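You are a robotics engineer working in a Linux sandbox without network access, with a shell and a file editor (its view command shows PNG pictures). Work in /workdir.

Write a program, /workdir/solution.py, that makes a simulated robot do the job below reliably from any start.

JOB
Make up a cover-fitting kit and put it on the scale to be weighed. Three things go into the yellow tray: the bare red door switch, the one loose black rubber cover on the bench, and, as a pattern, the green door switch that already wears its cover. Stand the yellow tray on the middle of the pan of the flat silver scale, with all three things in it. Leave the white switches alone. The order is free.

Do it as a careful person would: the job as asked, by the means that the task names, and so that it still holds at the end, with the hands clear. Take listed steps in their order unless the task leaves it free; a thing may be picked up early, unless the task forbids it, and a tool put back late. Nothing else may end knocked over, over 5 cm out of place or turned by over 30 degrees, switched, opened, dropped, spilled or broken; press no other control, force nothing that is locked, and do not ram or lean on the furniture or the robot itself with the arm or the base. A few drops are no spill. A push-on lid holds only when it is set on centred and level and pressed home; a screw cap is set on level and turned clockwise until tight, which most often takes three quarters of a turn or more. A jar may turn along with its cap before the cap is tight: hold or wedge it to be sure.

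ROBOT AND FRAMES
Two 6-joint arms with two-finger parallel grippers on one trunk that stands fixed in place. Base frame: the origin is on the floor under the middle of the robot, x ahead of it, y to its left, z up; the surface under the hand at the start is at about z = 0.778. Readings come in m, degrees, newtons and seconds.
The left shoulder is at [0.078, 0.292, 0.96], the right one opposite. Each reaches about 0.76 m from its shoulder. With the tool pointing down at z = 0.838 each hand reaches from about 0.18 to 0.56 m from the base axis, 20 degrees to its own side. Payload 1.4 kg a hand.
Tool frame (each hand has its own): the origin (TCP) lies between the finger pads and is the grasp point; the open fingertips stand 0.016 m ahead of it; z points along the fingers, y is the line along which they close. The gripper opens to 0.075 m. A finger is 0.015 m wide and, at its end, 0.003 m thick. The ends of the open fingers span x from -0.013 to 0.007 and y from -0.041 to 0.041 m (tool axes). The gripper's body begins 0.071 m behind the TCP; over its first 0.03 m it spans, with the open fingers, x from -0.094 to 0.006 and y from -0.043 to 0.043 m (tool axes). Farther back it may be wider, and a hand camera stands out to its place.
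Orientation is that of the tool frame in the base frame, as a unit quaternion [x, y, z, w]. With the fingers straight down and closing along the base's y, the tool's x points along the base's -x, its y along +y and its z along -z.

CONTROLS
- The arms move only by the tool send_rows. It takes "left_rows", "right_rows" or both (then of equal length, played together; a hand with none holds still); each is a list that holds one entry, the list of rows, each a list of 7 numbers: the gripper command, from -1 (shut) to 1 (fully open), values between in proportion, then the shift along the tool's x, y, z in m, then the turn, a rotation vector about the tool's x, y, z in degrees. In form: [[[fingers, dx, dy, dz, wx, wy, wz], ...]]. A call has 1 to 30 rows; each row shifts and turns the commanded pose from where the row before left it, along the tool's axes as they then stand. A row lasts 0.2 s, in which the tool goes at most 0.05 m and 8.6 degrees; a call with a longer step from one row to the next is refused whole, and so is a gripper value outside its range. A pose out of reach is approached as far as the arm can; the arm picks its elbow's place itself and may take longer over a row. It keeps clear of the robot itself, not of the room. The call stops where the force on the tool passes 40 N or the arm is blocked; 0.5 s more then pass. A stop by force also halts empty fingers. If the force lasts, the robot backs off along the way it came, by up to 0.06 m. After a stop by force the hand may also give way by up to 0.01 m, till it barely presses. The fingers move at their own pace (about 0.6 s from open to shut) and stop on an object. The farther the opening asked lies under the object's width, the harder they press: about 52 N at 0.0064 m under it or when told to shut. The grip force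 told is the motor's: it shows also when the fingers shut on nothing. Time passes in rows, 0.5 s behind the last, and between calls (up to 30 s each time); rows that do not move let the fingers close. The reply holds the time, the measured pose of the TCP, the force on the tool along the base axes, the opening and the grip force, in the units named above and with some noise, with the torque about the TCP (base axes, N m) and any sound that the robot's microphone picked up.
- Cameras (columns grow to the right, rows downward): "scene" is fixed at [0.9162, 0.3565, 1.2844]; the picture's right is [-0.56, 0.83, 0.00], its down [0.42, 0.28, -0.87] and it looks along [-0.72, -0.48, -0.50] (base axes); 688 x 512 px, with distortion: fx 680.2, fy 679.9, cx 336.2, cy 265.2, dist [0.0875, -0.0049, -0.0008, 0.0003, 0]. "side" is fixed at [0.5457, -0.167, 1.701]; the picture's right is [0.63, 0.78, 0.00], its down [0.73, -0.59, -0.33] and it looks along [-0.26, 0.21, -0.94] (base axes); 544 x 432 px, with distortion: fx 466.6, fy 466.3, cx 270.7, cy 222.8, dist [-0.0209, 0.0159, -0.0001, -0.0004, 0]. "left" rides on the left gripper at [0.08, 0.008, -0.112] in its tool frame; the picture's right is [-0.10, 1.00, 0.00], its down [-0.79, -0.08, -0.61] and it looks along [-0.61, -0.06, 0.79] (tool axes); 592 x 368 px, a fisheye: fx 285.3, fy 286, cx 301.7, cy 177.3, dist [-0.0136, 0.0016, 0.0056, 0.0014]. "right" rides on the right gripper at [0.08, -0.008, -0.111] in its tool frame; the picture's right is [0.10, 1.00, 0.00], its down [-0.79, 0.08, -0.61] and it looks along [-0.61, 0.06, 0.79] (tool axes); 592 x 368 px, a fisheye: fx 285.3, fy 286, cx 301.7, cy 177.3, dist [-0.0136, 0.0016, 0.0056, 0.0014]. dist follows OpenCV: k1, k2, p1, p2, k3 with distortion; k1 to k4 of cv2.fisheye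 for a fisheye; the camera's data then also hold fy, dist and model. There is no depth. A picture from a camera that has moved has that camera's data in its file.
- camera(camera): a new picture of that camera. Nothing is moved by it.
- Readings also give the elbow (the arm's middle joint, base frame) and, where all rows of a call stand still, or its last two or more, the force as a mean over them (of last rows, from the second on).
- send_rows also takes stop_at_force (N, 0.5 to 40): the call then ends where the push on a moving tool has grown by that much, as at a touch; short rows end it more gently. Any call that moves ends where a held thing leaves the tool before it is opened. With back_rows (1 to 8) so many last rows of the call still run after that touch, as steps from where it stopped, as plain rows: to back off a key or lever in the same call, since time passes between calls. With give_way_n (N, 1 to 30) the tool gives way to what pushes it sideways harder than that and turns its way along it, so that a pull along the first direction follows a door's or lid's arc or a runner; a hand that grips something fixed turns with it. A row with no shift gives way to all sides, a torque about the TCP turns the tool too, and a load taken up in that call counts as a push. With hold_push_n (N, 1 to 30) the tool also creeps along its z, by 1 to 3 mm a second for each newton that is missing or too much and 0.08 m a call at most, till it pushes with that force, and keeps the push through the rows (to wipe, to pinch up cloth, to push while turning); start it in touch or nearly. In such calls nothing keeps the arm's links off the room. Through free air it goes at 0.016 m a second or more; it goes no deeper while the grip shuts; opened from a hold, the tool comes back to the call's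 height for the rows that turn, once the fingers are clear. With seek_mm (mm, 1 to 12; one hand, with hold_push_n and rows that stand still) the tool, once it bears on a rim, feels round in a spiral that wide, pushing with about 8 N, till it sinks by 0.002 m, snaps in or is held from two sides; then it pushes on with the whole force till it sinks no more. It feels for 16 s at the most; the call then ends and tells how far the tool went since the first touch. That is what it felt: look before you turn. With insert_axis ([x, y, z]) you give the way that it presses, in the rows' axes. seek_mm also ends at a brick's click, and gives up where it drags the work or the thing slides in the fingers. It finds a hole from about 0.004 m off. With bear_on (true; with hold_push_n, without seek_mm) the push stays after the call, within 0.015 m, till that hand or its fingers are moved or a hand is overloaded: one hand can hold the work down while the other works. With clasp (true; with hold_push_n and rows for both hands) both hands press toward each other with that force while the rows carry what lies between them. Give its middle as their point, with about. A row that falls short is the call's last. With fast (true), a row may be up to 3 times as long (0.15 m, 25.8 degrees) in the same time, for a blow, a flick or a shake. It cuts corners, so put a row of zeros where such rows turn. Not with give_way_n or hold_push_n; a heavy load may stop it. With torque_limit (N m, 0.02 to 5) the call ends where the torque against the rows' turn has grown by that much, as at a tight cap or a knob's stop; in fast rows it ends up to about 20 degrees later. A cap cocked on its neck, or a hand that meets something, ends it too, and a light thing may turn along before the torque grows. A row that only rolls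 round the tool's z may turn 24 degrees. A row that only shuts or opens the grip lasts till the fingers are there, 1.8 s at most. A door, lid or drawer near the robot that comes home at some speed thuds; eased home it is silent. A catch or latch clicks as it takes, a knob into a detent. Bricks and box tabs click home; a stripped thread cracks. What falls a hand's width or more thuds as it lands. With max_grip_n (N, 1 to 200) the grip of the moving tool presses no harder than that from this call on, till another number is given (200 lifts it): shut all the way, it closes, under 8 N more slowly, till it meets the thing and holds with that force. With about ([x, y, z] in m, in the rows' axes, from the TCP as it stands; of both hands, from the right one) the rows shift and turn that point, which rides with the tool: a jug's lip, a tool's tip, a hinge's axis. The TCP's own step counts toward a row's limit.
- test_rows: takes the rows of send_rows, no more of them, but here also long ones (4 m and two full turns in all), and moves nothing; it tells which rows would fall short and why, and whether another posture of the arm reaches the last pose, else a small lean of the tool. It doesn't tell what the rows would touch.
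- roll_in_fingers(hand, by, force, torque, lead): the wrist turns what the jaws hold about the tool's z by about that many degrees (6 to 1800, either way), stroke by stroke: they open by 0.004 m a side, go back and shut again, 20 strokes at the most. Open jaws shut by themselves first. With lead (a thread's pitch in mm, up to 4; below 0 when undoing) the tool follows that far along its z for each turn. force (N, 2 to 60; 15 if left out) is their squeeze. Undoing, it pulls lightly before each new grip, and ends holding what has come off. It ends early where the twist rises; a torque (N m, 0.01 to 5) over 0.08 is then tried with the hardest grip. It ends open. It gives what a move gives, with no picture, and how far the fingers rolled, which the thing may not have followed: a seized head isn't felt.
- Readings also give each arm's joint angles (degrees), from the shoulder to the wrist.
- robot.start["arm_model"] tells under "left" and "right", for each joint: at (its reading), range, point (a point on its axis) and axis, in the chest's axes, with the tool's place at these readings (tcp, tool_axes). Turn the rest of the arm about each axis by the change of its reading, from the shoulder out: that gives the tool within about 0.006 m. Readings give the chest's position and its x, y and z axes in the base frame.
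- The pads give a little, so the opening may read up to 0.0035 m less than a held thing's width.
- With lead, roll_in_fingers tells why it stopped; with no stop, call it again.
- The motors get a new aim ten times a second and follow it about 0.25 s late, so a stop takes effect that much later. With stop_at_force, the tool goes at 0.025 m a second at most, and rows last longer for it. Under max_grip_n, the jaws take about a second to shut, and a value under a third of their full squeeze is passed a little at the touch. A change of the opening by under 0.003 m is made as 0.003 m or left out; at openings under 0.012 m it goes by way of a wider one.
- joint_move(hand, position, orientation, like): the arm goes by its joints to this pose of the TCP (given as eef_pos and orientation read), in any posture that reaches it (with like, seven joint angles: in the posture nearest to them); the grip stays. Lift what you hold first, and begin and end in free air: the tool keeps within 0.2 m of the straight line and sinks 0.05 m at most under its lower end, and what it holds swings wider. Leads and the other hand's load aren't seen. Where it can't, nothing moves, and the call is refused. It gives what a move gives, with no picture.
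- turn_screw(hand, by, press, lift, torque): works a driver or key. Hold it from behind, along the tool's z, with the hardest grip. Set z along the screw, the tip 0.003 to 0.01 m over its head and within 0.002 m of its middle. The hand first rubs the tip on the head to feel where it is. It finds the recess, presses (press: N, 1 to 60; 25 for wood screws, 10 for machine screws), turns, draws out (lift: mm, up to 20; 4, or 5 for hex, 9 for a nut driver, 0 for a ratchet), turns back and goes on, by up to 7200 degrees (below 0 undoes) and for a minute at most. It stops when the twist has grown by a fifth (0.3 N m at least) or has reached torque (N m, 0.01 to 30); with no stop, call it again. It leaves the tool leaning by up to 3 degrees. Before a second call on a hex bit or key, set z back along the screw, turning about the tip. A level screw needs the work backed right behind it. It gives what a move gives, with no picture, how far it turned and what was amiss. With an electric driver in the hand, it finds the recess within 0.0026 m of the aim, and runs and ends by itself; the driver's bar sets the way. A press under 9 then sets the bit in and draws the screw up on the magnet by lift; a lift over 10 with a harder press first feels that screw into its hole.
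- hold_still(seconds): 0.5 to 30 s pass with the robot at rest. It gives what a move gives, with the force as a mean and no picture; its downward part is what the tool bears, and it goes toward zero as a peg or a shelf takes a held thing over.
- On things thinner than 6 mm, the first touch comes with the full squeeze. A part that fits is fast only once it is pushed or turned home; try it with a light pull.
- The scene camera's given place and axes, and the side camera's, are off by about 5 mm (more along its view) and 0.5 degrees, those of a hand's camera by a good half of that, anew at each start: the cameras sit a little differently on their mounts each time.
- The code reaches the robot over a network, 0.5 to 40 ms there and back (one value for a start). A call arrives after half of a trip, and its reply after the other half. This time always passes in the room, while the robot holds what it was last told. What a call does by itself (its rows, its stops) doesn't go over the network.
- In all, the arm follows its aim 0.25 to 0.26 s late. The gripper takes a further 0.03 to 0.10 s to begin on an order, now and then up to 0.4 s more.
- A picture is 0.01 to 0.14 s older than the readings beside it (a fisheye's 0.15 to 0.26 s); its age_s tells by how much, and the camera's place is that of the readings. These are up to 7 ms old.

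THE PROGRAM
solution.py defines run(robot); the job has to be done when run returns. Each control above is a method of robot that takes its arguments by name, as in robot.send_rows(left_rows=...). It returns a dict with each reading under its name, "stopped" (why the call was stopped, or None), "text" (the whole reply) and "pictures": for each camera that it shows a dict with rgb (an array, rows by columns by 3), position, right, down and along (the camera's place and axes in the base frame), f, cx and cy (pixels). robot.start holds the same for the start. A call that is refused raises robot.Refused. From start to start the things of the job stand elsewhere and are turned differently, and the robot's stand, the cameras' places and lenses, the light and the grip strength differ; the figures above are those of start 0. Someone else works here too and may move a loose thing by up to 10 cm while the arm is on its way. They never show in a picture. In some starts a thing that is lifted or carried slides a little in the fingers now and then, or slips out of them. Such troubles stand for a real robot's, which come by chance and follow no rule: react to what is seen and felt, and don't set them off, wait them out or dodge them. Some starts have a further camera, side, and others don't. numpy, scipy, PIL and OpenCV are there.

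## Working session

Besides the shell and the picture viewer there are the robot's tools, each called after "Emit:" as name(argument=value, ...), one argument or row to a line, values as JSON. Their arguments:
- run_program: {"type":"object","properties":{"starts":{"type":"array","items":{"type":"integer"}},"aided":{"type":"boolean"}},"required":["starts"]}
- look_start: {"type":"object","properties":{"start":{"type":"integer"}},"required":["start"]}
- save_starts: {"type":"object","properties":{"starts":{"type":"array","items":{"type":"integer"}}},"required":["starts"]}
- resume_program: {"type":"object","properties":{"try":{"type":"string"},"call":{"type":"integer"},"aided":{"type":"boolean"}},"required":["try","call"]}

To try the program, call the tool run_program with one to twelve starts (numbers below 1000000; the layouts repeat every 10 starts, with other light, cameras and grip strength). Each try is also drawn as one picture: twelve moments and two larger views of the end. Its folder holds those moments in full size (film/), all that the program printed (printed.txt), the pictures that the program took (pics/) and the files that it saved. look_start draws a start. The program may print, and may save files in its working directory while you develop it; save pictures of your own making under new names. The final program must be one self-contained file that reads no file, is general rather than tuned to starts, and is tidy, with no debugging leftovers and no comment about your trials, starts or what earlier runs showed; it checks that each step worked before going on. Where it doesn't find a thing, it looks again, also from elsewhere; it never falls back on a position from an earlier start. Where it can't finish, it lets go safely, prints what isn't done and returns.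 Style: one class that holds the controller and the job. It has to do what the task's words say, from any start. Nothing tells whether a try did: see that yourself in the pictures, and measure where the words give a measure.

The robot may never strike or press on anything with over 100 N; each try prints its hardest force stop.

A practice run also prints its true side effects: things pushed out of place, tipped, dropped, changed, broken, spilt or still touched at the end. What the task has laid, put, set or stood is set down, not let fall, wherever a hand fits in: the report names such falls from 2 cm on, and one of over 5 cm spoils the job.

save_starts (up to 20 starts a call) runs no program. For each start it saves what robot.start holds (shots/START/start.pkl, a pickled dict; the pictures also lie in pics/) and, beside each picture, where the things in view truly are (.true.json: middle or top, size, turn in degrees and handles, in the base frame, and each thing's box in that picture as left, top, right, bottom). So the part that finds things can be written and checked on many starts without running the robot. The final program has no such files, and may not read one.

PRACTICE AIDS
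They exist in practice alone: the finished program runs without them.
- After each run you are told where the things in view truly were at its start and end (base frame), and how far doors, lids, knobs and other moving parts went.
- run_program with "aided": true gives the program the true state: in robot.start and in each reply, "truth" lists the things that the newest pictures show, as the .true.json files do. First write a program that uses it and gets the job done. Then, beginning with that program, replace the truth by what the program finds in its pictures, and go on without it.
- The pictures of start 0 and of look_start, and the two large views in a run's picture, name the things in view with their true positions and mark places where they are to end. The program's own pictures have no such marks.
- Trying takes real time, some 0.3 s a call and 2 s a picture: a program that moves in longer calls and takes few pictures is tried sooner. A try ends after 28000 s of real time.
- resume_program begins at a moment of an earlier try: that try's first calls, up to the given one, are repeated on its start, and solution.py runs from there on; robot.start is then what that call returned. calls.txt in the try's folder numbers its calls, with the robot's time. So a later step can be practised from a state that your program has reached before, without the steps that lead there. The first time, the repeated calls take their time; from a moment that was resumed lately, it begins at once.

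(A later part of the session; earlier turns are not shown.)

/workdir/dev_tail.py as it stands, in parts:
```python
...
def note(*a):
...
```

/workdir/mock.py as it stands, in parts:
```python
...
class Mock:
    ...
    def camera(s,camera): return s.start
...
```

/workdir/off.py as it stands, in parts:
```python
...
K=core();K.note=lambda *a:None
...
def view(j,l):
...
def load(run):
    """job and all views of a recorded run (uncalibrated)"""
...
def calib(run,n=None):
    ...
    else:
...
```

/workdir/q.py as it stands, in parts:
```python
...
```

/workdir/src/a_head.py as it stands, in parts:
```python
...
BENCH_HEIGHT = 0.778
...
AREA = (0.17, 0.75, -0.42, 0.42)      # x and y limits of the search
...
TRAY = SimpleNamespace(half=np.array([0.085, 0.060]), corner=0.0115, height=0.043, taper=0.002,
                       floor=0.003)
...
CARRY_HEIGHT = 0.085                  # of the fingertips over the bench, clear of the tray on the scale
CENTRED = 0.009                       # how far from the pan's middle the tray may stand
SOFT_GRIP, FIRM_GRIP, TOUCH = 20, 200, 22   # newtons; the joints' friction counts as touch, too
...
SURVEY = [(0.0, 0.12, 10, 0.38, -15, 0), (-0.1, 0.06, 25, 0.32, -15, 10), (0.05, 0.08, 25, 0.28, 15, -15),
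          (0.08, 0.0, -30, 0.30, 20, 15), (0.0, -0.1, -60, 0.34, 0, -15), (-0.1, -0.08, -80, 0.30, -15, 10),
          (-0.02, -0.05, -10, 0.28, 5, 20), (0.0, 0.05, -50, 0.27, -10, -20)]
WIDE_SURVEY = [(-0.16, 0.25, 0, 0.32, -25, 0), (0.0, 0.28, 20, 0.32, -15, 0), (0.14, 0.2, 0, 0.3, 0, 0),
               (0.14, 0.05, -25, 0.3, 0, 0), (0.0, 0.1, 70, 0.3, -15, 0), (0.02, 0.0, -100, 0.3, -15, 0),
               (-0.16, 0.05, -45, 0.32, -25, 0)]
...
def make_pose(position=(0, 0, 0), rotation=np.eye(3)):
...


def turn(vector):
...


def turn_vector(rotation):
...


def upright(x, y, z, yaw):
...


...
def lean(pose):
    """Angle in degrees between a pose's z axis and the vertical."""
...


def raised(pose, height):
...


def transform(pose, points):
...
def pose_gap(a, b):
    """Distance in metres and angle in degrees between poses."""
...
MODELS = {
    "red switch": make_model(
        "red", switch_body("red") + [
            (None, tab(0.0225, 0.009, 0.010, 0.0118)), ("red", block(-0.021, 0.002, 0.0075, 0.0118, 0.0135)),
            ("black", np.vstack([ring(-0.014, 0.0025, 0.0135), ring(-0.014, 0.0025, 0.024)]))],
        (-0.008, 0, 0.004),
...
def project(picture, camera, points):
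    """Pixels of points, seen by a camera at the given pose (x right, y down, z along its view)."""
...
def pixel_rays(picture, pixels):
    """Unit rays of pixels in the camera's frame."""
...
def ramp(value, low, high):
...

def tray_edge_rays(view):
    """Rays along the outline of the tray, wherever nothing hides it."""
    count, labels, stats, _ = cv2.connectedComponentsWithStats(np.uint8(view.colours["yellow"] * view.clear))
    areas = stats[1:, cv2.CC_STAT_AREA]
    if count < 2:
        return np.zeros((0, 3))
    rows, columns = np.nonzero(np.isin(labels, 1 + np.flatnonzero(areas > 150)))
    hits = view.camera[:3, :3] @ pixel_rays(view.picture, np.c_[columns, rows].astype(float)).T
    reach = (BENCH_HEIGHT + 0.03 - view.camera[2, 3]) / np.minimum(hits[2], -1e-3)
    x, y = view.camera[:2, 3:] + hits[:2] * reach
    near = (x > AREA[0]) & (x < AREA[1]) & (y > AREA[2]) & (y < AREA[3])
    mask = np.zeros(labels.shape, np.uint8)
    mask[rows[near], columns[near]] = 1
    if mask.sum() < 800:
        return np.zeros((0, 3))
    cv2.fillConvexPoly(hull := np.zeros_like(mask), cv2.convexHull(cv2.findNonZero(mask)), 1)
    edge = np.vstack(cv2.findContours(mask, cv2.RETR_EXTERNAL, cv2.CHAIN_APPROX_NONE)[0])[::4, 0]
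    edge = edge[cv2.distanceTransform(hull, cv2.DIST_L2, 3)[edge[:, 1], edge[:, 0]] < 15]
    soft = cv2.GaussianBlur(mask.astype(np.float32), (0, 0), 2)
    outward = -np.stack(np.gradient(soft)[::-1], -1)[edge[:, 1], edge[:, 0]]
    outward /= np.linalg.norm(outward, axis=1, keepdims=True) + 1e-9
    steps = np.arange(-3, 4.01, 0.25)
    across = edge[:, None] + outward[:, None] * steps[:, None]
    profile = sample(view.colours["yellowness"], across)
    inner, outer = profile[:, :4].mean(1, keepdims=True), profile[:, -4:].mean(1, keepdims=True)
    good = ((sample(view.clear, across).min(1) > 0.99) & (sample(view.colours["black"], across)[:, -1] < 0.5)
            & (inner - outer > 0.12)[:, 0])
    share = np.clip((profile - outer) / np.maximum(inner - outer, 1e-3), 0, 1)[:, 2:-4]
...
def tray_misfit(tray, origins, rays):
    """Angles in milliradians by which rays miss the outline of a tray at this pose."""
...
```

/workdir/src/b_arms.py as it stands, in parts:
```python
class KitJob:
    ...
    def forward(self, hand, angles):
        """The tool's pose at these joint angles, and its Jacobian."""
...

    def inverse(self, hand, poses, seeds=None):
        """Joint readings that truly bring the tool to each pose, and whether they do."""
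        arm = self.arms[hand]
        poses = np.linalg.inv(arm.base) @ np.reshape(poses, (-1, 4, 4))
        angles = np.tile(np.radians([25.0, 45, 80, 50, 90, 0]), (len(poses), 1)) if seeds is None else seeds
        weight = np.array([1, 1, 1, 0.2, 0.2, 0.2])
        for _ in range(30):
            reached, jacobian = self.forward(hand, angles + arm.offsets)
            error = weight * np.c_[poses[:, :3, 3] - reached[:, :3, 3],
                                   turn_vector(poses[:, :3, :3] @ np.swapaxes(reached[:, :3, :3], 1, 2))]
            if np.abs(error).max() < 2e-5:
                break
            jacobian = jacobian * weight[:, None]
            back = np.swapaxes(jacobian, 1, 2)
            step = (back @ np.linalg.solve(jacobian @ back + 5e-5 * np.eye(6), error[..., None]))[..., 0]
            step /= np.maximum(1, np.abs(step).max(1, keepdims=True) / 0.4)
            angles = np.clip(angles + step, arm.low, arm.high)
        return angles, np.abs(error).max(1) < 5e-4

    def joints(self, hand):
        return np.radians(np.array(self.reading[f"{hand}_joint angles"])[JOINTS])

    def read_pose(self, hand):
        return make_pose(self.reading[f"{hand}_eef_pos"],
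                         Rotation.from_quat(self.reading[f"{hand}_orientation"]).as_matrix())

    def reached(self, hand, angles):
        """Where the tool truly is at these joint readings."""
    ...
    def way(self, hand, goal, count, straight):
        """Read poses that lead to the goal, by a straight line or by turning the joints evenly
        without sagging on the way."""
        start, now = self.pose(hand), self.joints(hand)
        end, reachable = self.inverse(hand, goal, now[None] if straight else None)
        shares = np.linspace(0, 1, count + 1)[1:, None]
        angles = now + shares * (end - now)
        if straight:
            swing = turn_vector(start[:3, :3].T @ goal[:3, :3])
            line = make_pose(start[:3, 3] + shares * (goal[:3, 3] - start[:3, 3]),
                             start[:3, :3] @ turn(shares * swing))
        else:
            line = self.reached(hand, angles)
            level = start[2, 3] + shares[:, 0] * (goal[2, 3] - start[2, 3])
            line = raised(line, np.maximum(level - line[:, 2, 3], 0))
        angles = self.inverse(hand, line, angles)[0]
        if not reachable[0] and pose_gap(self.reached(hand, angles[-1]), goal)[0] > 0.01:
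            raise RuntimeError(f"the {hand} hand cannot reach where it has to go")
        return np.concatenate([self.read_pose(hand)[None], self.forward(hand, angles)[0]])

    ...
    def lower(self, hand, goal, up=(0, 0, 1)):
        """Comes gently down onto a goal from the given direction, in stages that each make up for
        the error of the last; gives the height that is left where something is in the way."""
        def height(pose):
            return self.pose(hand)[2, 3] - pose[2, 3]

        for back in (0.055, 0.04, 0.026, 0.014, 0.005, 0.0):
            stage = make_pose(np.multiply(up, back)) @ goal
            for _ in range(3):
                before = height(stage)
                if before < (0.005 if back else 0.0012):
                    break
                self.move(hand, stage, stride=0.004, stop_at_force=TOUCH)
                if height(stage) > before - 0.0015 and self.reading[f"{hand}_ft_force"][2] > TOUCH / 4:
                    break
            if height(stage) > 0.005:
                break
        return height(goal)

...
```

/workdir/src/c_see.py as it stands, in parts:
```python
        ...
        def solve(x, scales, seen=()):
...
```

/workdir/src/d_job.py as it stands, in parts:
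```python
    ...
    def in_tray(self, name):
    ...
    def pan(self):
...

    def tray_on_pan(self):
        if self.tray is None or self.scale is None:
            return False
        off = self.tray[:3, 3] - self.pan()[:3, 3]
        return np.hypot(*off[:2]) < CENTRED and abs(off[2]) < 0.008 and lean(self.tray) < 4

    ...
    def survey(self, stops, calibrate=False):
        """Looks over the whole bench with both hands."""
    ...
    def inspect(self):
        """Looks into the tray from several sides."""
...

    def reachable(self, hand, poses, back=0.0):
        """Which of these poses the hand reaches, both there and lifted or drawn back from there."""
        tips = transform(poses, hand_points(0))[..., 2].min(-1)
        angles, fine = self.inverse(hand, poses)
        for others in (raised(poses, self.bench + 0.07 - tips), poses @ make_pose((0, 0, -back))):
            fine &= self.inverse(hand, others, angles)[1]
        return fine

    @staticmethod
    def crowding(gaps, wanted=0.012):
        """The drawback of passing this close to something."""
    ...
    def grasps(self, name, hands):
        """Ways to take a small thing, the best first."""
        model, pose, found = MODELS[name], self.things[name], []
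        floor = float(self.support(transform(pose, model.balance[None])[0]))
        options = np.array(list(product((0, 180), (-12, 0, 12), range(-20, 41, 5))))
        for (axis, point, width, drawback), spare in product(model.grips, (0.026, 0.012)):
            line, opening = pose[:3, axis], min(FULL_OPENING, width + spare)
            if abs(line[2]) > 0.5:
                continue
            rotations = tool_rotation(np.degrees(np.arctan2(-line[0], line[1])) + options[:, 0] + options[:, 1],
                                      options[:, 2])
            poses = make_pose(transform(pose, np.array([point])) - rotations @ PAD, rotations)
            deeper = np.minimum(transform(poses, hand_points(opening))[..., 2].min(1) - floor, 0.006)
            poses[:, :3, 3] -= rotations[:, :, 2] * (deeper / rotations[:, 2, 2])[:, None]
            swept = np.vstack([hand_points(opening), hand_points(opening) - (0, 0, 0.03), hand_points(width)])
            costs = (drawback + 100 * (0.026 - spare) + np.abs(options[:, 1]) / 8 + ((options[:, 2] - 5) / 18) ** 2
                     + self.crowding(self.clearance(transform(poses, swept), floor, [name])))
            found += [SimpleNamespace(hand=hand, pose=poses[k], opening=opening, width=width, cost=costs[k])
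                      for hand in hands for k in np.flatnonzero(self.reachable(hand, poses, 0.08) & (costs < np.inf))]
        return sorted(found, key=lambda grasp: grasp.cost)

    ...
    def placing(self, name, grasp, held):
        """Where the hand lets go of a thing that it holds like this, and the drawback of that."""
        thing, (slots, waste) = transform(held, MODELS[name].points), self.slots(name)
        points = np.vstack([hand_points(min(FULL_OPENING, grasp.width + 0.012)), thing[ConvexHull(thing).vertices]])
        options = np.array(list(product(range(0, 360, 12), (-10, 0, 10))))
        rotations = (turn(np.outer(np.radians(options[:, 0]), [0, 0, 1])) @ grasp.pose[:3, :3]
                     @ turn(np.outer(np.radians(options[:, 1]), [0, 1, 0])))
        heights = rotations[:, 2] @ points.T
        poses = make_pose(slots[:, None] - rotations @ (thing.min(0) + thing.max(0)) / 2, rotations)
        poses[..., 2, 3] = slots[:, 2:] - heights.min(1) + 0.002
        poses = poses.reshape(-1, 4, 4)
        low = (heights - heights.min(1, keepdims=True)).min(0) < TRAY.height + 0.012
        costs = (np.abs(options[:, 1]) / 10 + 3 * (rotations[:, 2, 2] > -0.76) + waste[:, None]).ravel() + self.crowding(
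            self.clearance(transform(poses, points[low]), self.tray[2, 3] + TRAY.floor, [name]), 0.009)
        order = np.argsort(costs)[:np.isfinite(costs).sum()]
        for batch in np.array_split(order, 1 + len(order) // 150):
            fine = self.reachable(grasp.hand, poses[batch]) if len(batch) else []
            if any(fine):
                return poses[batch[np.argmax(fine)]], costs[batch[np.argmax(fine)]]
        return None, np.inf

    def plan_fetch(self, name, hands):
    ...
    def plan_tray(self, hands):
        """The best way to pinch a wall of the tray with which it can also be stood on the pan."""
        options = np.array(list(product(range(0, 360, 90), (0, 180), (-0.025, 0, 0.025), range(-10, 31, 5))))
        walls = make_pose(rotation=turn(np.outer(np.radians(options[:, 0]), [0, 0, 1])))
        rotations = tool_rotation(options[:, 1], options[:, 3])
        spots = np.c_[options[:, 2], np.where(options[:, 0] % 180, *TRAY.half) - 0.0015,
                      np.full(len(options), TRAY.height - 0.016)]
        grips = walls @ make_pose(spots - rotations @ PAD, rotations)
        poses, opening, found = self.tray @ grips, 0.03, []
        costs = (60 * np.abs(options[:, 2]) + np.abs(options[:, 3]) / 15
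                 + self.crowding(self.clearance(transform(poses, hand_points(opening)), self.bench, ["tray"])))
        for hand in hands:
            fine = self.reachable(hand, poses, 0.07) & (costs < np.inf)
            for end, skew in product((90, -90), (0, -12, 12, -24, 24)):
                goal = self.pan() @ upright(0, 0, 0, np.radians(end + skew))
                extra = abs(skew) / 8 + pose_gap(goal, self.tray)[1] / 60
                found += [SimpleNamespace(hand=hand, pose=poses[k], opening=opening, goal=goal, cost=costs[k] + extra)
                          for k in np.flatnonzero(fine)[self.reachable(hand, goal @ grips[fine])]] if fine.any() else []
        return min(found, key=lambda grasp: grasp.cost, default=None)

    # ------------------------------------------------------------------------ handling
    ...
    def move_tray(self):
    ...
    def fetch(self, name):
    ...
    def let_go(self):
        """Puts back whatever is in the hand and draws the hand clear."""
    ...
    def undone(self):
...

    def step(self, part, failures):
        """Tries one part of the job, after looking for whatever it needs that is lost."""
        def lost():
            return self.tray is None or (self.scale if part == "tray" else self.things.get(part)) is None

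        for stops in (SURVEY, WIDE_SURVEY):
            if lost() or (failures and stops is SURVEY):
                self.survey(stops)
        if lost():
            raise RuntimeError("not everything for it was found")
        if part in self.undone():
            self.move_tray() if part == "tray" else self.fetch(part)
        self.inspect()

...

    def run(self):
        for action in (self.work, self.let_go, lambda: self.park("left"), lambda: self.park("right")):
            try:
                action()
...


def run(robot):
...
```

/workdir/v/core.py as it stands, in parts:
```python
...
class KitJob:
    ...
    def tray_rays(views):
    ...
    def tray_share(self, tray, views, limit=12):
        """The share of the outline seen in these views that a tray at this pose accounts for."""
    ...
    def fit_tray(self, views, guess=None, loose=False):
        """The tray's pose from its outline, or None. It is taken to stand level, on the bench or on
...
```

View /workdir/runs/006_start2/film.png

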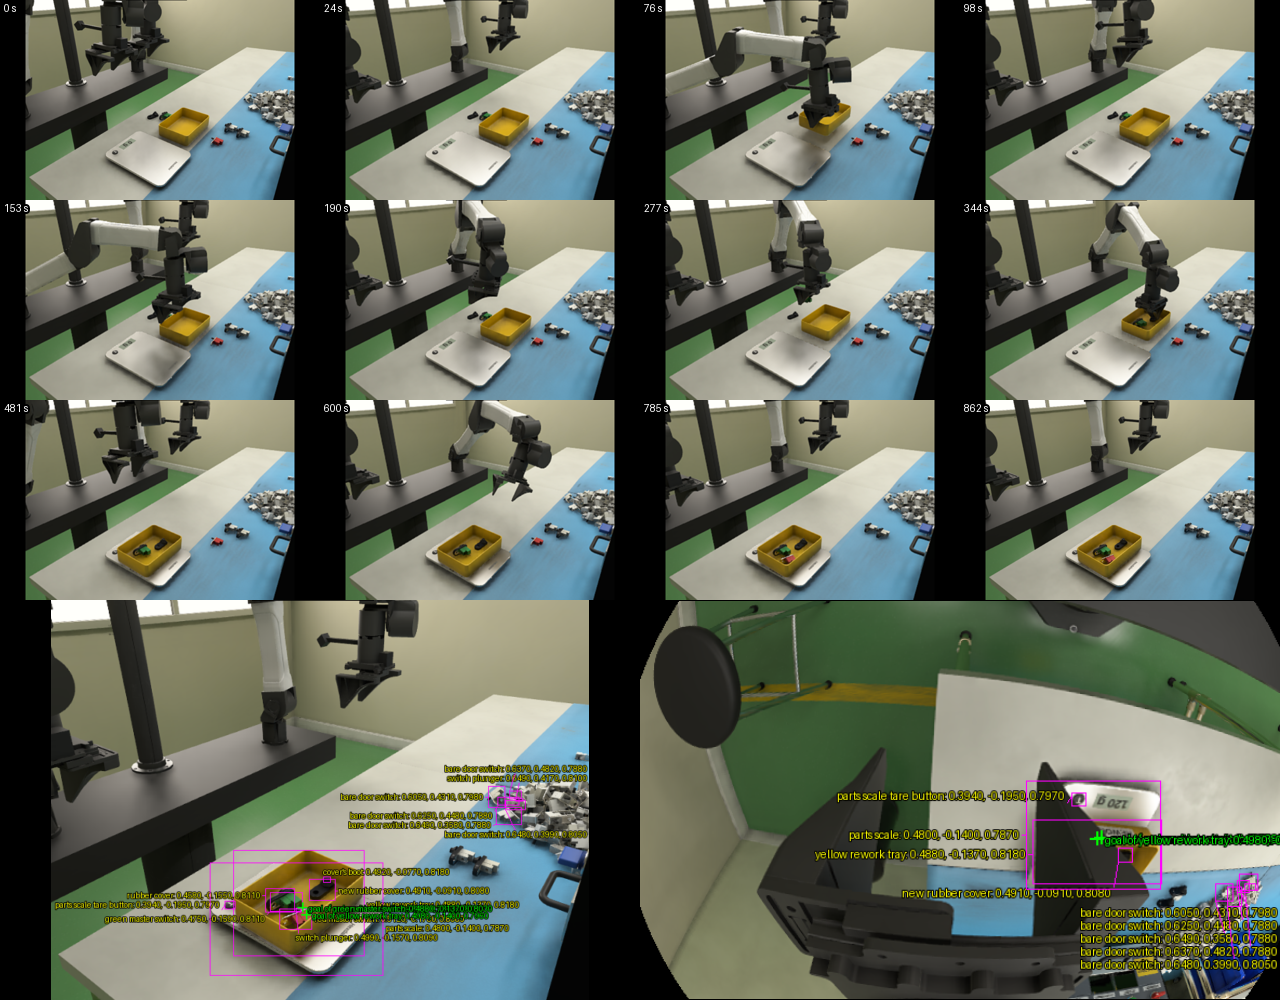

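```bash
cd /workdir; export OMP_NUM_THREADS=1; cat > tt.py <<'E'
import sys,pickle,glob,numpy as np
D=pickle.load(open(sorted(glob.glob(f'/workdir/runs/{sys.argv[1]}*/log.pkl'))[-1],'rb'))
name=sys.argv[2];last=None
for k,(n,kw,r) in enumerate(D['log']):
    for t in r.get('truth') or []:
        if name in t['name']:
            m=np.array(t.get('middle',t.get('top')));tu=t.get('turn',t.get('turn_degrees'))
            if last is None or np.abs(m-last).max()>0.0012: print(k+1,n,m,{a:b for a,b in t.items() if 'turn' in a});last=m
E
python tt.py 006_start0 tray; echo; python tt.py 006_start2 tray; python q.py 006_start0 54-64 | cut -c1-200; python - <<'E'
import pickle,numpy as np
D=pickle.load(open('/workdir/runs/006_start2/log.pkl','rb'))
print(np.array(D['start']['arm_model']['right']['range']));print(list(D['log'][50][2]['pictures']),D['log'][50][0])
for k in (44,46,428,430): print(D['log'][k][2]['right_joint angles'],D['log'][k][2]['left_joint angles'])
E
```

```text
1 send_rows None {}

1 send_rows None {}
54 right 10 sum [ 0.009 -0.212  0.006 -0.446  0.846 -2.445] {} t 82.8 pos [0.4376, -0.2233, 0.8436] F [4.6, 1.3, -1.9] open 0.0023 None
55 right 2 sum [-0.004  0.002 -0.008 -0.944 -1.328  0.021] {} t 83.7 pos [0.4413, -0.221, 0.8513] F [7.5, 2.3, -0.5] open 0.0023 None
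56 camera {'camera': 'right'}
57 right 4 sum [ 0.004  0.     0.01   0.384 -0.343 -0.361] {'stop_at_force': 22} t 85.1 pos [0.4412, -0.2198, 0.8441] F [2.5, -0.3, -1.2] open 0.0023 None
58 right 5 sum [ 0.004 -0.001  0.012  0.524  0.355 -0.034] {'stop_at_force': 22} t 86.7 pos [0.4422, -0.22, 0.8386] F [0.0, -0.1, 1.0] open 0.0023 None
59 right 3 sum [ 0.004 -0.001  0.006  0.408  0.812 -0.029] {'stop_at_force': 22} t 87.8 pos [0.4387, -0.2204, 0.8319] F [-0.6, 0.1, -0.2] open 0.0023 None
60 right 3 sum [ 0.    -0.     0.005 -0.16   0.116  0.023] {'stop_at_force': 22} t 89.0 pos [0.4389, -0.2197, 0.8294] F [-1.2, -0.5, 2.8] open 0.0023 None
61 right 2 sum [-0.    -0.001  0.003  0.078  0.004  0.12 ] {'stop_at_force': 22} t 89.9 pos [0.439, -0.2201, 0.8292] F [-2.5, -0.6, 4.9] open 0.0023 None
62 right 2 sum [-0.    -0.001  0.002  0.078  0.004  0.12 ] {'stop_at_force': 22} t 90.8 pos [0.4391, -0.2206, 0.829] F [-0.3, -0.1, 5.7] open 0.0023 None
63 right 4 sum [0. 0. 0. 0. 0. 0.] {} t 92.6 pos [0.4392, -0.2203, 0.8295] F [-0.2, 0.7, -0.6] open 0.0165 None
64 right 6 sum [-0.01  -0.002 -0.064 -0.     0.001  0.   ] {} t 94.3 pos [0.4384, -0.2208, 0.8748] F [-0.7, 0.0, -1.4] open 0.0165 None
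[[-148.  173.]
 [ -88.  118.]
 [   0.    0.]
 [   2.  175.]
 [ -88.   88.]
 [   2.  178.]
 [-118.  118.]]
[] send_rows
[32.5, 61.9, 0.0, 48.1, 58.7, 94.3, 34.8] [-14.8, -6.8, 0.0, 109.0, 77.4, 89.1, -15.4]Traceback (most recent call last):
  File "/workdir/tt.py", line 8, in <module>
    if last is None or np.abs(m-last).max()>0.0012: print(k+1,n,m,{a:b for a,b in t.items() if 'turn' in a});last=m
                              ~^~~~~
TypeError: unsupported operand type(s) for -: 'NoneType' and 'NoneType'
Traceback (most recent call last):
  File "/workdir/tt.py", line 8, in <module>
    if last is None or np.abs(m-last).max()>0.0012: print(k+1,n,m,{a:b for a,b in t.items() if 'turn' in a});last=m
                              ~^~~~~
TypeError: unsupported operand type(s) for -: 'NoneType' and 'NoneType'
Traceback (most recent call last):
  File "<stdin>", line 4, in <module>
KeyError: 'right_joint angles'
```

```bash
cd /workdir; export OMP_NUM_THREADS=1; python - <<'E'
import pickle,numpy as np
D=pickle.load(open('/workdir/runs/006_start2/log.pkl','rb'))
print([t for t in D['log'][1][2]['truth'] if 'tray' in t['name']]); print(D['log'][46][2].keys())
E
```

```text
[{'name': 'yellow rework tray', 'centre': [0.49, 0.06, 0.8], 'size': [0.17, 0.12, 0.045], 'yaw': -90.0, 'tilt': 0, 'foot_top_z': [0.778, 0.823]}]
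dict_keys(['stopped', 'text', 'taken', 'truth', 'pictures'])
```

```bash
cd /workdir; export OMP_NUM_THREADS=1; cat > tt.py <<'E'
import sys,pickle,glob,numpy as np
D=pickle.load(open(sorted(glob.glob(f'/workdir/runs/{sys.argv[1]}*/log.pkl'))[-1],'rb'))
name=sys.argv[2];last=None
for k,(n,kw,r) in enumerate(D['log']):
    for t in r.get('truth') or []:
        if name in t['name']:
            m=np.array(t.get('centre',t.get('top')))
            if last is None or np.abs(m-last).max()>0.0012: print(k+1,n[:4],m,t.get('yaw'),t.get('tilt'),end=' | ');last=m
print()
E
python tt.py 006_start0 tray; echo; python tt.py 006_start2 tray; echo;  python tt.py 006_start2 'red m';  python - <<'E'
import pickle,numpy as np
D=pickle.load(open('/workdir/runs/006_start2/log.pkl','rb'))
for k in (44,45,428,430): print(D['log'][k][2]['right_joint angles'],D['log'][k][2]['left_joint angles'])
E
```

```text
1 send [0.457 0.075 0.802] -92.0 1 | 48 send [0.451 0.071 0.824] -92.0 1 | 49 send [0.456 0.075 0.841] -92.0 1 | 51 send [0.46  0.075 0.847] -92.0 1 | 53 send [0.458 0.074 0.844] -92.0 1 | 54 send [ 0.438 -0.14   0.831] -90.0 1 | 55 send [ 0.441 -0.137  0.84 ] -90.0 1 | 57 send [ 0.441 -0.137  0.834] -89.0 1 | 58 send [ 0.443 -0.137  0.829] -89.0 2 | 59 send [ 0.439 -0.137  0.821] -89.0 1 | 63 send [ 0.438 -0.137  0.818] -89.0 0 | 81 send [ 0.435 -0.137  0.818] -89.0 0 | 82 send [ 0.432 -0.138  0.831] -89.0 2 | 83 send [ 0.436 -0.136  0.843] -89.0 0 | 85 send [ 0.437 -0.135  0.846] -89.0 0 | 86 send [ 0.447 -0.138  0.851] -90.0 1 | 87 send [ 0.446 -0.14   0.844] -90.0 1 | 89 send [ 0.445 -0.14   0.833] -89.0 1 | 90 send [ 0.446 -0.14   0.823] -90.0 1 | 91 send [ 0.446 -0.141  0.819] -90.0 1 | 177 send [ 0.437 -0.146  0.826] -90.0 2 | 178 send [ 0.446 -0.141  0.844] -90.0 0 | 180 send [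 0.448 -0.139  0.845] -90.0 1 | 181 send [ 0.445 -0.141  0.843] -90.0 1 | 183 send [ 0.447 -0.14   0.837] -91.0 2 | 184 send [ 0.447 -0.142  0.83 ] -91.0 1 | 185 send [ 0.445 -0.143  0.819] -91.0 0 | 285 send [ 0.443 -0.143  0.818] -91.0 0 | 

1 send [0.49 0.06 0.8 ] -90.0 0 | 45 send [0.492 0.061 0.801] -91.0 0 | 46 send [0.491 0.06  0.841] -91.0 0 | 48 send [0.477 0.051 0.859] -91.0 1 | 49 send [0.478 0.052 0.871] -91.0 1 | 50 send [0.487 0.058 0.876] -91.0 1 | 51 send [0.492 0.06  0.858] -91.0 1 | 52 send [0.489 0.058 0.829] -91.0 1 | 53 send [0.492 0.06  0.815] -91.0 0 | 54 send [0.494 0.062 0.813] -91.0 1 | 55 send [0.493 0.061 0.803] -91.0 0 | 56 send [0.493 0.061 0.8  ] -91.0 0 | 106 send [0.492 0.061 0.837] -91.0 1 | 108 send [0.486 0.058 0.865] -91.0 0 | 109 send [0.489 0.059 0.863] -91.0 1 | 110 send [0.49  0.06  0.843] -91.0 1 | 111 send [0.492 0.061 0.831] -91.0 2 | 112 send [0.493 0.062 0.818] -91.0 2 | 113 send [0.494 0.062 0.805] -91.0 2 | 117 send [0.496 0.063 0.8  ] -92.0 0 | 156 send [0.479 0.088 0.8  ] -92.0 0 | 172 send [0.481 0.089 0.8  ] -91.0 0 | 218 send [0.486 0.09  0.8  ] -93.0 0 | 273 send [0.486 0.092 0.801] -92.0 0 | 274 send [0.483 0.089 0.832] -92.0 1 | 276 send [0.483 0.089 0.834] -92.0 1 | 278 send [0.484 0.09  0.839] -92.0 0 | 279 send [ 0.497 -0.138  0.834] -90.0 2 | 281 send [ 0.488 -0.142  0.842] -92.0 2 | 283 send [ 0.488 -0.141  0.837] -93.0 3 | 284 send [ 0.488 -0.14   0.834] -93.0 3 | 285 send [ 0.489 -0.14   0.823] -93.0 3 | 286 send [ 0.488 -0.138  0.821] -93.0 2 | 289 send [ 0.488 -0.137  0.818] -92.0 0 | 

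1 send [0.622 0.046 0.788] -90.0 85 | 427 send [0.62  0.047 0.856] -89.0 84 | 428 send [0.602 0.056 0.856] -89.0 83 | 429 send [0.601 0.056 0.863] -89.0 83 | 430 send [ 0.508 -0.163  0.887] -102.0 96 | 431 send [ 0.506 -0.161  0.872] -102.0 95 | 433 send [0.615 0.052 0.851] -88.0 83 | 434 send [0.618 0.046 0.866] -89.0 85 | 435 send [0.618 0.047 0.84 ] -90.0 84 | 436 send [0.622 0.045 0.833] -90.0 85 | 437 send [0.619 0.047 0.823] -89.0 85 | 438 send [0.62  0.046 0.814] -89.0 85 | 439 send [0.62  0.046 0.802] -89.0 85 | 440 send [0.618 0.047 0.788] -89.0 84 | 441 send [0.62  0.046 0.788] -89.0 85 | 499 send [0.62  0.047 0.859] -89.0 85 | 500 send [0.599 0.058 0.852] -89.0 83 | 501 send [0.602 0.056 0.87 ] -89.0 83 | 502 send [ 0.508 -0.172  0.882] -113.0 95 | 503 send [ 0.511 -0.174  0.866] -113.0 95 | 506 send [ 0.51  -0.173  0.845] -113.0 94 | 507 send [ 0.51  -0.174  0.833] -113.0 95 | 508 send [ 0.51  -0.175  0.824] -113.0 95 | 509 send [ 0.509 -0.176  0.812] -113.0 95 | 513 send [ 0.512 -0.178  0.808] -113.0 85 | 
[32.5, 61.9, 0.0, 48.1, 58.7, 94.3, 34.8] [-14.8, -6.8, 0.0, 109.0, 77.4, 89.1, -15.4]
[32.4, 61.2, 0.0, 40.1, 67.3, 94.3, 34.7] [-14.8, -6.8, 0.0, 109.0, 77.4, 89.1, -15.4]
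[-14.2, -6.2, 0.0, 109.7, 73.7, 89.1, -14.3] [26.5, 58.1, 0.0, 44.8, 45.7, 103.8, 28.8]
[-14.2, -6.2, 0.0, 109.7, 73.7, 89.1, -14.3] [51.1, 65.3, 0.0, 33.9, 40.9, 115.1, 36.0]
```

```bash
cd /workdir; export OMP_NUM_THREADS=1; cat > t9.py <<'E'
from off import *
def show(j,v,tray):
    im=v.picture['rgb'].copy()
    px=K.project(v.picture,np.eye(4),v.tray_rays)
    o,r=j.tray_rays([v]);mis=np.abs(K.tray_misfit(tray,o,r)) if tray is not None and len(r) else np.zeros(len(px))
    for p,m in zip(px,mis):cv2.circle(im,tuple(np.int32(p)),2,(255,0,0) if m>12 else (0,0,255),-1)
    if tray is not None:
        c=np.array([[-1,-1],[1,-1],[1,1],[-1,1],[-1,-1]])*K.TRAY.half;pts=np.vstack([np.linspace(a,b,15) for a,b in zip(c,c[1:])])
        cv2.polylines(im,[np.int32(K.project(v.picture,v.camera,K.transform(tray,np.c_[pts,np.full(60,K.TRAY.height)])))],True,(0,255,0),1)
    return im
if __name__=='__main__':
    j,V,D=calib('006_start0',16);by={v.call:v for v in V}
    g=K.upright(.45,-.14,.795,np.pi/2);ims=[]
    for c in (153,245,118):
        t=j.fit_tray([by[c]],g);print(c,t[:3,3],K.lean(t),j.tray_share(t,[by[c]]),j.tray_share(g,[by[c]]));ims.append(show(j,by[c],t))
    j,V,D=calib('006_start2',16);by={v.call:v for v in V};ims.append(by[159].picture['rgb'])
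    cv2.imwrite('v/a.png',np.vstack([np.hstack(ims[:2]),np.hstack(ims[2:])])[...,::-1])
E
python t9.py; grep -n '^\[159\]' runs/006_start2/notes.txt | cut -c1-200
```

```text
153 [ 0.464 -0.13   0.786] 0.6545844185497136 0.6058394160583942 0.48175182481751827
245 [ 0.449 -0.145  0.797] 0.26079856744155877 0.957983193277311 0.5378151260504201
118 [ 0.45  -0.14   0.798] 0.17325603605077564 1.0 0.7209302325581395
54:[159]    fit red switch [0.63  0.052 0.786] 0.54 False (array([0.616, 0.06 , 0.786]), 83, 86)
55:[159]    fit red switch [0.63  0.052 0.786] 0.54 False (array([0.616, 0.06 , 0.786]), 83, 86)
56:[159] Setback with the red switch: the red switch is not where it was.
```

View /workdir/v/a.png

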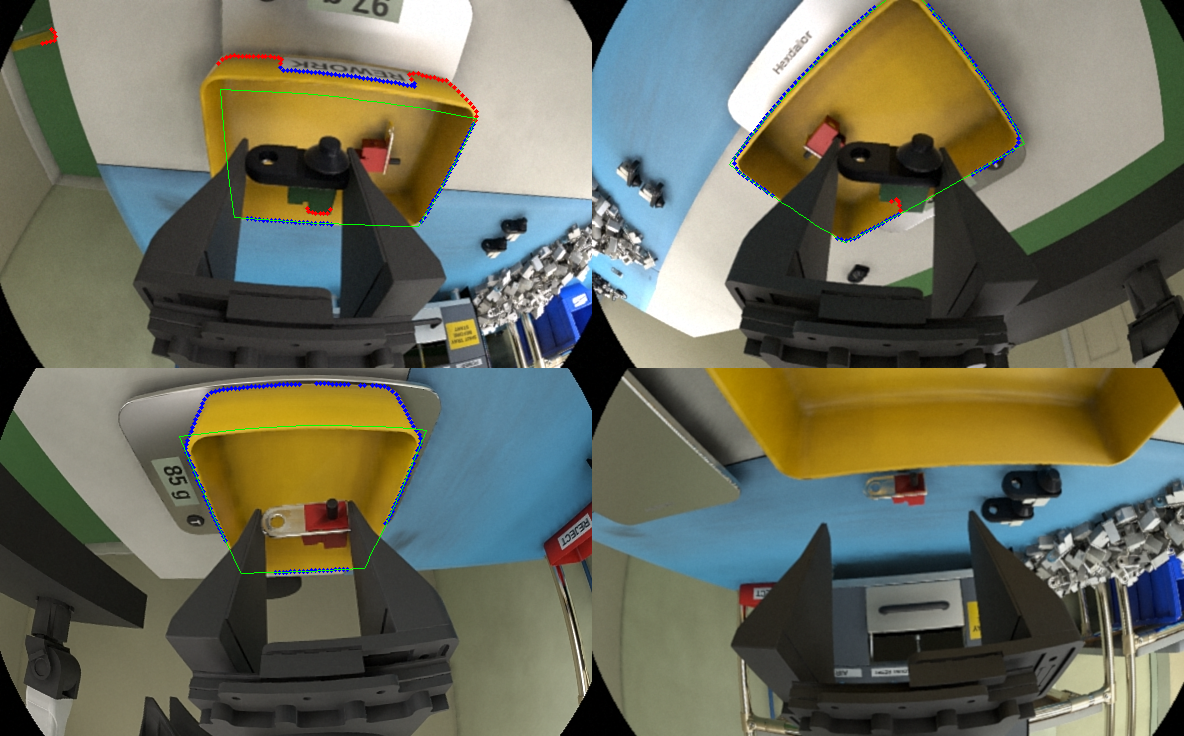

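```bash
cd /workdir; export OMP_NUM_THREADS=1; cat > t10.py <<'E'
from off import *
j,V,D=calib('006_start2',16);by={v.call:v for v in V}
j.reading=D['log'][45][2];h='right';p=j.pose(h);print(p,np.degrees(j.arms[h].offsets))
print(j.arms[h].points)
for dz in (0,.005,.01):
  for t in (0,-1,-2,-3):
    g=K.raised(p,dz)@K.make_pose(rotation=K.turn([0,np.radians(t),0]))
    a,ok=j.inverse(h,g,j.joints(h)[None]);print(dz,t,np.degrees(a[0]).round(1),ok,K.pose_gap(j.reached(h,a[0]),g))
for e in range(0,60,5):
    a=np.radians([0,60,e,60,90,0]);P,J=j.forward(h,a)
    a0=a.copy();a0[3:]=j.arms[h].zero[3:]
    # wrist point
    pose=np.eye(4)
    for k in range(3):
        an=a[k]-j.arms[h].zero[k];T=j.arms[h].twists[k];pose=pose@(np.eye(4)+np.sin(an)*T+(1-np.cos(an))*T@T)
    print(e,round(np.linalg.norm(K.transform(pose,j.arms[h].points[3:4])[0]-j.arms[h].points[1]),4),end='; ')
E
python t10.py
```

```text
[[-0.988  0.034  0.152  0.481]
 [ 0.033  0.999 -0.007 -0.027]
 [-0.152 -0.002 -0.988  0.851]
 [ 0.     0.     0.     1.   ]] [-0.583  1.059 -0.359  3.759  0.485 -1.251]
[[ 0.06  -0.3    0.919]
 [ 0.075 -0.287  0.96 ]
 [ 0.116 -0.251  1.218]
 [ 0.302 -0.085  1.255]
 [ 0.333 -0.059  1.181]
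 [ 0.303 -0.085  1.146]]
0 0 [32.5 61.5 39.4 67.7 94.3 34.7] [ True] (np.float64(1.1751361672875135e-06), np.float64(0.0004148917024125895))
0 -1 [32.6 59.8 42.6 65.4 94.8 34.8] [ True] (np.float64(8.805832022128291e-07), np.float64(0.00034835336010291366))
0 -2 [32.8 58.3 45.5 63.2 95.4 34.9] [ True] (np.float64(3.692314315202873e-06), np.float64(0.001102763611367126))
0 -3 [33.  56.9 48.2 61.1 96.  35. ] [ True] (np.float64(1.749662384549785e-05), np.float64(0.0037634237998971747))
0.005 0 [32.5 61.7 38.  69.  94.3 34.7] [ True] (np.float64(6.041927190226219e-06), np.float64(0.0018852183676453648))
0.005 -1 [32.6 59.9 41.3 66.6 94.8 34.8] [ True] (np.float64(4.6914611369842443e-07), np.float64(0.0001819390084147099))
0.005 -2 [32.8 58.3 44.3 64.3 95.4 34.9] [ True] (np.float64(1.7421460818719169e-06), np.float64(0.0005539245566078064))
0.005 -3 [33.  56.8 47.1 62.2 96.  35. ] [ True] (np.float64(1.1607225206804759e-05), np.float64(0.0028192054493051755))
0.01 0 [32.5 61.9 36.4 70.3 94.3 34.7] [ True] (np.float64(1.7635740939641855e-05), np.float64(0.004632735675188078))
0.01 -1 [32.6 60.  40.  67.8 94.8 34.8] [ True] (np.float64(2.4226973036293474e-06), np.float64(0.0008073247939760306))
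0.01 -2 [32.8 58.4 43.1 65.5 95.4 34.9] [ True] (np.float64(1.7468233880354522e-06), np.float64(0.0005674263043946887))
0.01 -3 [33.  56.8 46.  63.4 96.  35. ] [ True] (np.float64(8.669550878606511e-06), np.float64(0.002279998140746187))
0 0.5167; 5 0.519; 10 0.5204; 15 0.5207; 20 0.5201; 25 0.5185; 30 0.5159; 35 0.5123; 40 0.5077; 45 0.5022; 50 0.4957; 55 0.4883; 
```

```bash
cd /workdir; export OMP_NUM_THREADS=1; python - <<'E'
def sub(p,*pairs):
    s=open(p).read()
    for a,b in pairs:
        assert s.count(a)==1,(s.count(a),a)
        s=s.replace(a,b)
    open(p,'w').write(s)
def between(p,a,b,new):
    s=open(p).read();i=s.index(a);k=s.index(b,i);open(p,'w').write(s[:i]+new+s[k:])
open('ed.py','w').write('''def sub(p,*pairs):
    s=open(p).read()
    for a,b in pairs:
        assert s.count(a)==1,(s.count(a),a)
        s=s.replace(a,b)
    open(p,'w').write(s)
def between(p,a,b,new):
    s=open(p).read();i=s.index(a);k=s.index(b,i);open(p,'w').write(s[:i]+new+s[k:])
A,B,C,D=('src/a_head.py','src/b_arms.py','src/c_see.py','src/d_job.py')
''')
A,B,C,D=('src/a_head.py','src/b_arms.py','src/c_see.py','src/d_job.py')
between(B,'    def inverse(self','    def joints(self','''    def inverse(self, hand, poses, seeds=None):
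        """Joint readings that truly bring the tool to each pose, and whether they do. Where they
        don't, the tool leans rather than falls short."""
        def damped_step(jacobian, error):
            back = np.swapaxes(jacobian, 1, 2)
            return (back @ np.linalg.solve(jacobian @ back + 3e-5 * np.eye(6), error[..., None]))[..., 0]

        arm = self.arms[hand]
        poses = np.linalg.inv(arm.base) @ np.reshape(poses, (-1, 4, 4))
        angles = np.tile(np.radians([25.0, 45, 80, 50, 90, 0]), (len(poses), 1)) if seeds is None else seeds
        weight = np.array([1, 1, 1, 0.06, 0.06, 0.06])
        for _ in range(25):
            reached, jacobian = self.forward(hand, angles + arm.offsets)
            error = weight * np.c_[poses[:, :3, 3] - reached[:, :3, 3],
                                   turn_vector(poses[:, :3, :3] @ np.swapaxes(reached[:, :3, :3], 1, 2))]
            if np.abs(error).max() < 2e-5:
                break
            step = damped_step(jacobian * weight[:, None], error)
            free = np.where(step < 0, angles > arm.low, angles < arm.high)
            step = damped_step(jacobian * weight[:, None] * free[:, None], error)
            step /= np.maximum(1, np.abs(step).max(1, keepdims=True) / 0.4)
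            angles = np.clip(angles + step, arm.low, arm.high)
        return angles, np.abs(error).max(1) < 2e-4

''')
sub(B,('''        if not reachable[0] and pose_gap(self.reached(hand, angles[-1]), goal)[0] > 0.01:
''','''        short, leaning = pose_gap(self.reached(hand, angles[-1]), goal)
        if short > 0.01 or leaning > 8:
'''),('end, reachable = self.inverse(hand, goal, now[None] if straight else None)','end = self.inverse(hand, goal, now[None] if straight else None)[0]'),
 ('if before < (0.005 if back else 0.0012):','if before < (0.005 if back else 0.002):'))
between(A,'def tray_edge_rays','    soft = cv2.Gauss','''def tray_edge_rays(view):
    """Rays along the outline of the tray, wherever nothing hides it."""
    def spots(pixels):
        """Where the rays of pixels pass at about the tray's height."""
        rays = pixel_rays(view.picture, pixels.astype(float)) @ view.camera[:3, :3].T
        reach = (BENCH_HEIGHT + 0.03 - view.camera[2, 3]) / np.minimum(rays[:, 2:], -1e-3)
        return np.float32(view.camera[:2, 3] + rays[:, :2] * reach)

    _, labels, stats, centres = cv2.connectedComponentsWithStats(np.uint8(view.colours["yellow"] * view.clear))
    x, y = spots(centres).T
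    areas = stats[:, cv2.CC_STAT_AREA] * ((x > AREA[0]) & (x < AREA[1]) & (y > AREA[2]) & (y < AREA[3]))
    areas[0] = 0
    main = np.argmax(areas)
    if areas[main] < 800:
        return np.zeros((0, 3))
    mask = np.uint8(((areas > 150) & (np.hypot(x - x[main], y - y[main]) < 0.16))[labels])
    edge = np.vstack(cv2.findContours(mask, cv2.RETR_EXTERNAL, cv2.CHAIN_APPROX_NONE)[0])[::4, 0]
    hull = cv2.convexHull(spots(edge))   # an edge well inside it is that of a label or of something in front
    edge = edge[[cv2.pointPolygonTest(hull, tuple(map(float, spot)), True) < 0.003 for spot in spots(edge)]]
''')
sub(A,('CENTRED = 0.009 ','CENTRED = 0.012 '))
between(D,'    def reachable(self','    @staticmethod\n    def crowding','''    def strain(self, hand, poses, lift, back=0.0):
        """The drawback of stretching the arm to each pose, also when lifted or drawn back from
        there; infinite where that is out of reach."""
        angles, fine = self.inverse(hand, poses)
        elbow = angles[:, 2]
        for others in (raised(poses, lift), poses @ make_pose((0, 0, -back))):
            more, also_fine = self.inverse(hand, others, angles)
            fine, elbow = fine & also_fine, np.minimum(elbow, more[:, 2])
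        return np.where(fine, 3 * ramp(np.degrees(elbow), 55, 30) ** 2, np.inf)

''')
sub(D,('''            found += [SimpleNamespace(hand=hand, pose=poses[k], opening=opening, width=width, cost=costs[k])
                      for hand in hands for k in np.flatnonzero(self.reachable(hand, poses, 0.08) & (costs < np.inf))]
''','''            found += [SimpleNamespace(hand=hand, pose=pose, opening=opening, width=width, cost=cost)
                      for hand in hands for pose, cost in zip(poses, costs + self.strain(hand, poses, 0.04, 0.075))
                      if cost < np.inf]
'''),
("heights.min(1) + 0.002","heights.min(1) + 0.003"),
('''        for batch in np.array_split(order, 1 + len(order) // 150):
            fine = self.reachable(grasp.hand, poses[batch]) if len(batch) else []
            if any(fine):
                return poses[batch[np.argmax(fine)]], costs[batch[np.argmax(fine)]]
        return None, np.inf
''','''        best, lowest = None, np.inf
        for first in range(0, len(order), 150):
            batch = order[first:first + 150]
            if costs[batch[0]] > lowest - 0.5:
                break
            totals = costs[batch] + self.strain(grasp.hand, poses[batch], 0.055)
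            if totals.min() < lowest:
                best, lowest = poses[batch[np.argmin(totals)]], totals.min()
        return best, lowest
'''),
('''            fine = self.reachable(hand, poses, 0.07) & (costs < np.inf)
            for end, skew in product((90, -90), (0, -12, 12, -24, 24)):
                goal = self.pan() @ upright(0, 0, 0, np.radians(end + skew))
                extra = abs(skew) / 8 + pose_gap(goal, self.tray)[1] / 60
                found += [SimpleNamespace(hand=hand, pose=poses[k], opening=opening, goal=goal, cost=costs[k] + extra)
                          for k in np.flatnonzero(fine)[self.reachable(hand, goal @ grips[fine])]] if fine.any() else []
        return min(found, key=lambda grasp: grasp.cost, default=None)
''','''            taking = costs + self.strain(hand, poses, 0.045, 0.07)
            fine = np.flatnonzero(taking < np.inf)
            for end, skew in product((90, -90), (0, -12, 12, -24, 24) if len(fine) else ()):
                goal = self.pan() @ upright(0, 0, 0, np.radians(end + skew))
                totals = (taking[fine] + self.strain(hand, goal @ grips[fine], 0.04)
                          + abs(skew) / 8 + pose_gap(goal, self.tray)[1] / 60)
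                found += [SimpleNamespace(hand=hand, pose=poses[k], opening=opening, goal=goal, cost=cost)
                          for k, cost in zip(fine, totals) if cost < np.inf]
        return min(found, key=lambda grasp: grasp.cost, default=None)
'''),
("    def tray_on_pan(self):","    def tray_on_pan(self, within=CENTRED):"),("np.hypot(*off[:2]) < CENTRED","np.hypot(*off[:2]) < within"),
)
between(D,'    def step(self','    def run(self','''    def step(self, part):
        """Tries one part of the job, after looking for whatever it needs that is lost."""
        def lost():
            return self.tray is None or (self.scale if part == "tray" else self.things.get(part)) is None

        for stops in (SURVEY, WIDE_SURVEY):
            if lost():
                self.survey(stops)
        if lost():
            raise RuntimeError("not everything for it was found")
        if part == "tray":
            for _ in range(2):
                if self.tray is not None and not self.tray_on_pan(CENTRED / 2):
                    self.move_tray()
                    self.inspect()
        elif not self.in_tray(part):
            self.fetch(part)
            self.inspect()

    def work(self):
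        self.survey(SURVEY, calibrate=True)
        attempts = dict.fromkeys(["tray", *MODELS], 0)
        failures = attempts.copy()
        while parts := [part for part in self.undone() if attempts[part] < 6]:
            part = min(parts, key=lambda part: failures[part] // 2)
            attempts[part] += 1
            try:
                self.step(part)
            except (RuntimeError, self.robot.Refused) as error:
                print(f"Setback with the {part}: {error}.")
                note(f"Setback with the {part}: {error}.")
                failures[part] += 1
                self.let_go()
                self.survey(SURVEY)

''')
E
grep -n "pose=pose, opening" src/d_job.py; cat t8.py | head -40; python t9.py
```

```text
125:            found += [SimpleNamespace(hand=hand, pose=pose, opening=opening, width=width, cost=cost)
# planner check on the true layouts
from off import *
from common import truth
def scene(s):
    st=pickle.load(open(f'shots/{s}/start.pkl','rb'));j=K.KitJob(types.SimpleNamespace(start=st));T=truth(s)
    g=lambda n:[t for t in T if t['name']==n]
    t=g('yellow rework tray')[0];j.tray=K.upright(*t['centre'][:2],.779,np.radians(t['yaw']))
    sc=np.array(g('parts scale')[0]['centre']);j.scale=K.upright(*sc[:2],.778,0)
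    d=sc-[.43,-.14,.787]
    side=np.array([[0,0,-1],[-1,0,0],[0,1,0.]])
    j.things={'red switch':K.make_pose(np.array([.572,.046,.787])+d,side),'green switch':K.make_pose(np.array([.341,.086,.789])+d,side)}
    t=g('new rubber cover')[0];j.things['rubber cover']=K.upright(*t['centre'][:2],.7855,np.radians(t['yaw']))
    j.clutter=[np.array([.57,.155,0])+d,np.array([.615,.147,0])+d];return j
def d(P): return f'{P[:3,3]} tilt {K.lean(P):.0f} yaw {np.degrees(np.arctan2(-P[0,1],P[1,1])):.0f}'
if __name__=='__main__':
  ims=[]
  for s in map(int,sys.argv[1:]):
    im=np.full((330,400,3),255,np.uint8);ims.append(im)
    j=scene(s);t=time.time();g=j.plan_tray(list(K.SIDES));print(s,'tray',g and (g.hand,d(g.pose),round(g.cost,1)),round(time.time()-t,1));j.set_tray(g.goal)
    for n in K.MODELS:
        t=time.time();g=j.plan_fetch(n,list(K.SIDES))
        if g is None: print('  ',n,None,len(j.grasps(n,list(K.SIDES))));continue
        held=np.linalg.inv(g.pose)@j.things[n];P,c=j.placing(n,g,held);j.things[n]=P@held
        print('  ',n[:5],g.hand[0],d(g.pose),g.width,round(g.cost,1),'->',d(P),round(c,1),(np.linalg.inv(j.tray)@j.things[n])[:2,3],round(time.time()-t,1))
        px=lambda X:np.int32((K.transform(np.linalg.inv(j.tray),X))[:,:2]*2000+(200,165))
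        cv2.rectangle(im,(30,45),(370,285),(0,0,0));col={'r':(255,0,0),'g':(0,150,0)}[n[0]] if n[1]!='u' else (0,0,0)
        for c,p in K.MODELS[n].parts: cv2.fillConvexPoly(im,cv2.convexHull(px(K.transform(j.things[n],p))),col)
        H=K.transform(P,K.hand_points(g.width+.012))
        for p,z in zip(px(H),H[:,2]):
            if z<.84: cv2.circle(im,tuple(p),2 if z<.82 else 1,col,-1)
  from common import sheet
  sheet(ims,5,'v/a.png')
153 [ 0.451 -0.139  0.796] 1.2068486984871292 1.0 0.8348623853211009
245 [ 0.449 -0.145  0.797] 0.2693131574678001 1.0 0.5526315789473685
118 [ 0.45  -0.14   0.798] 0.17325603605077564 1.0 0.7209302325581395
```

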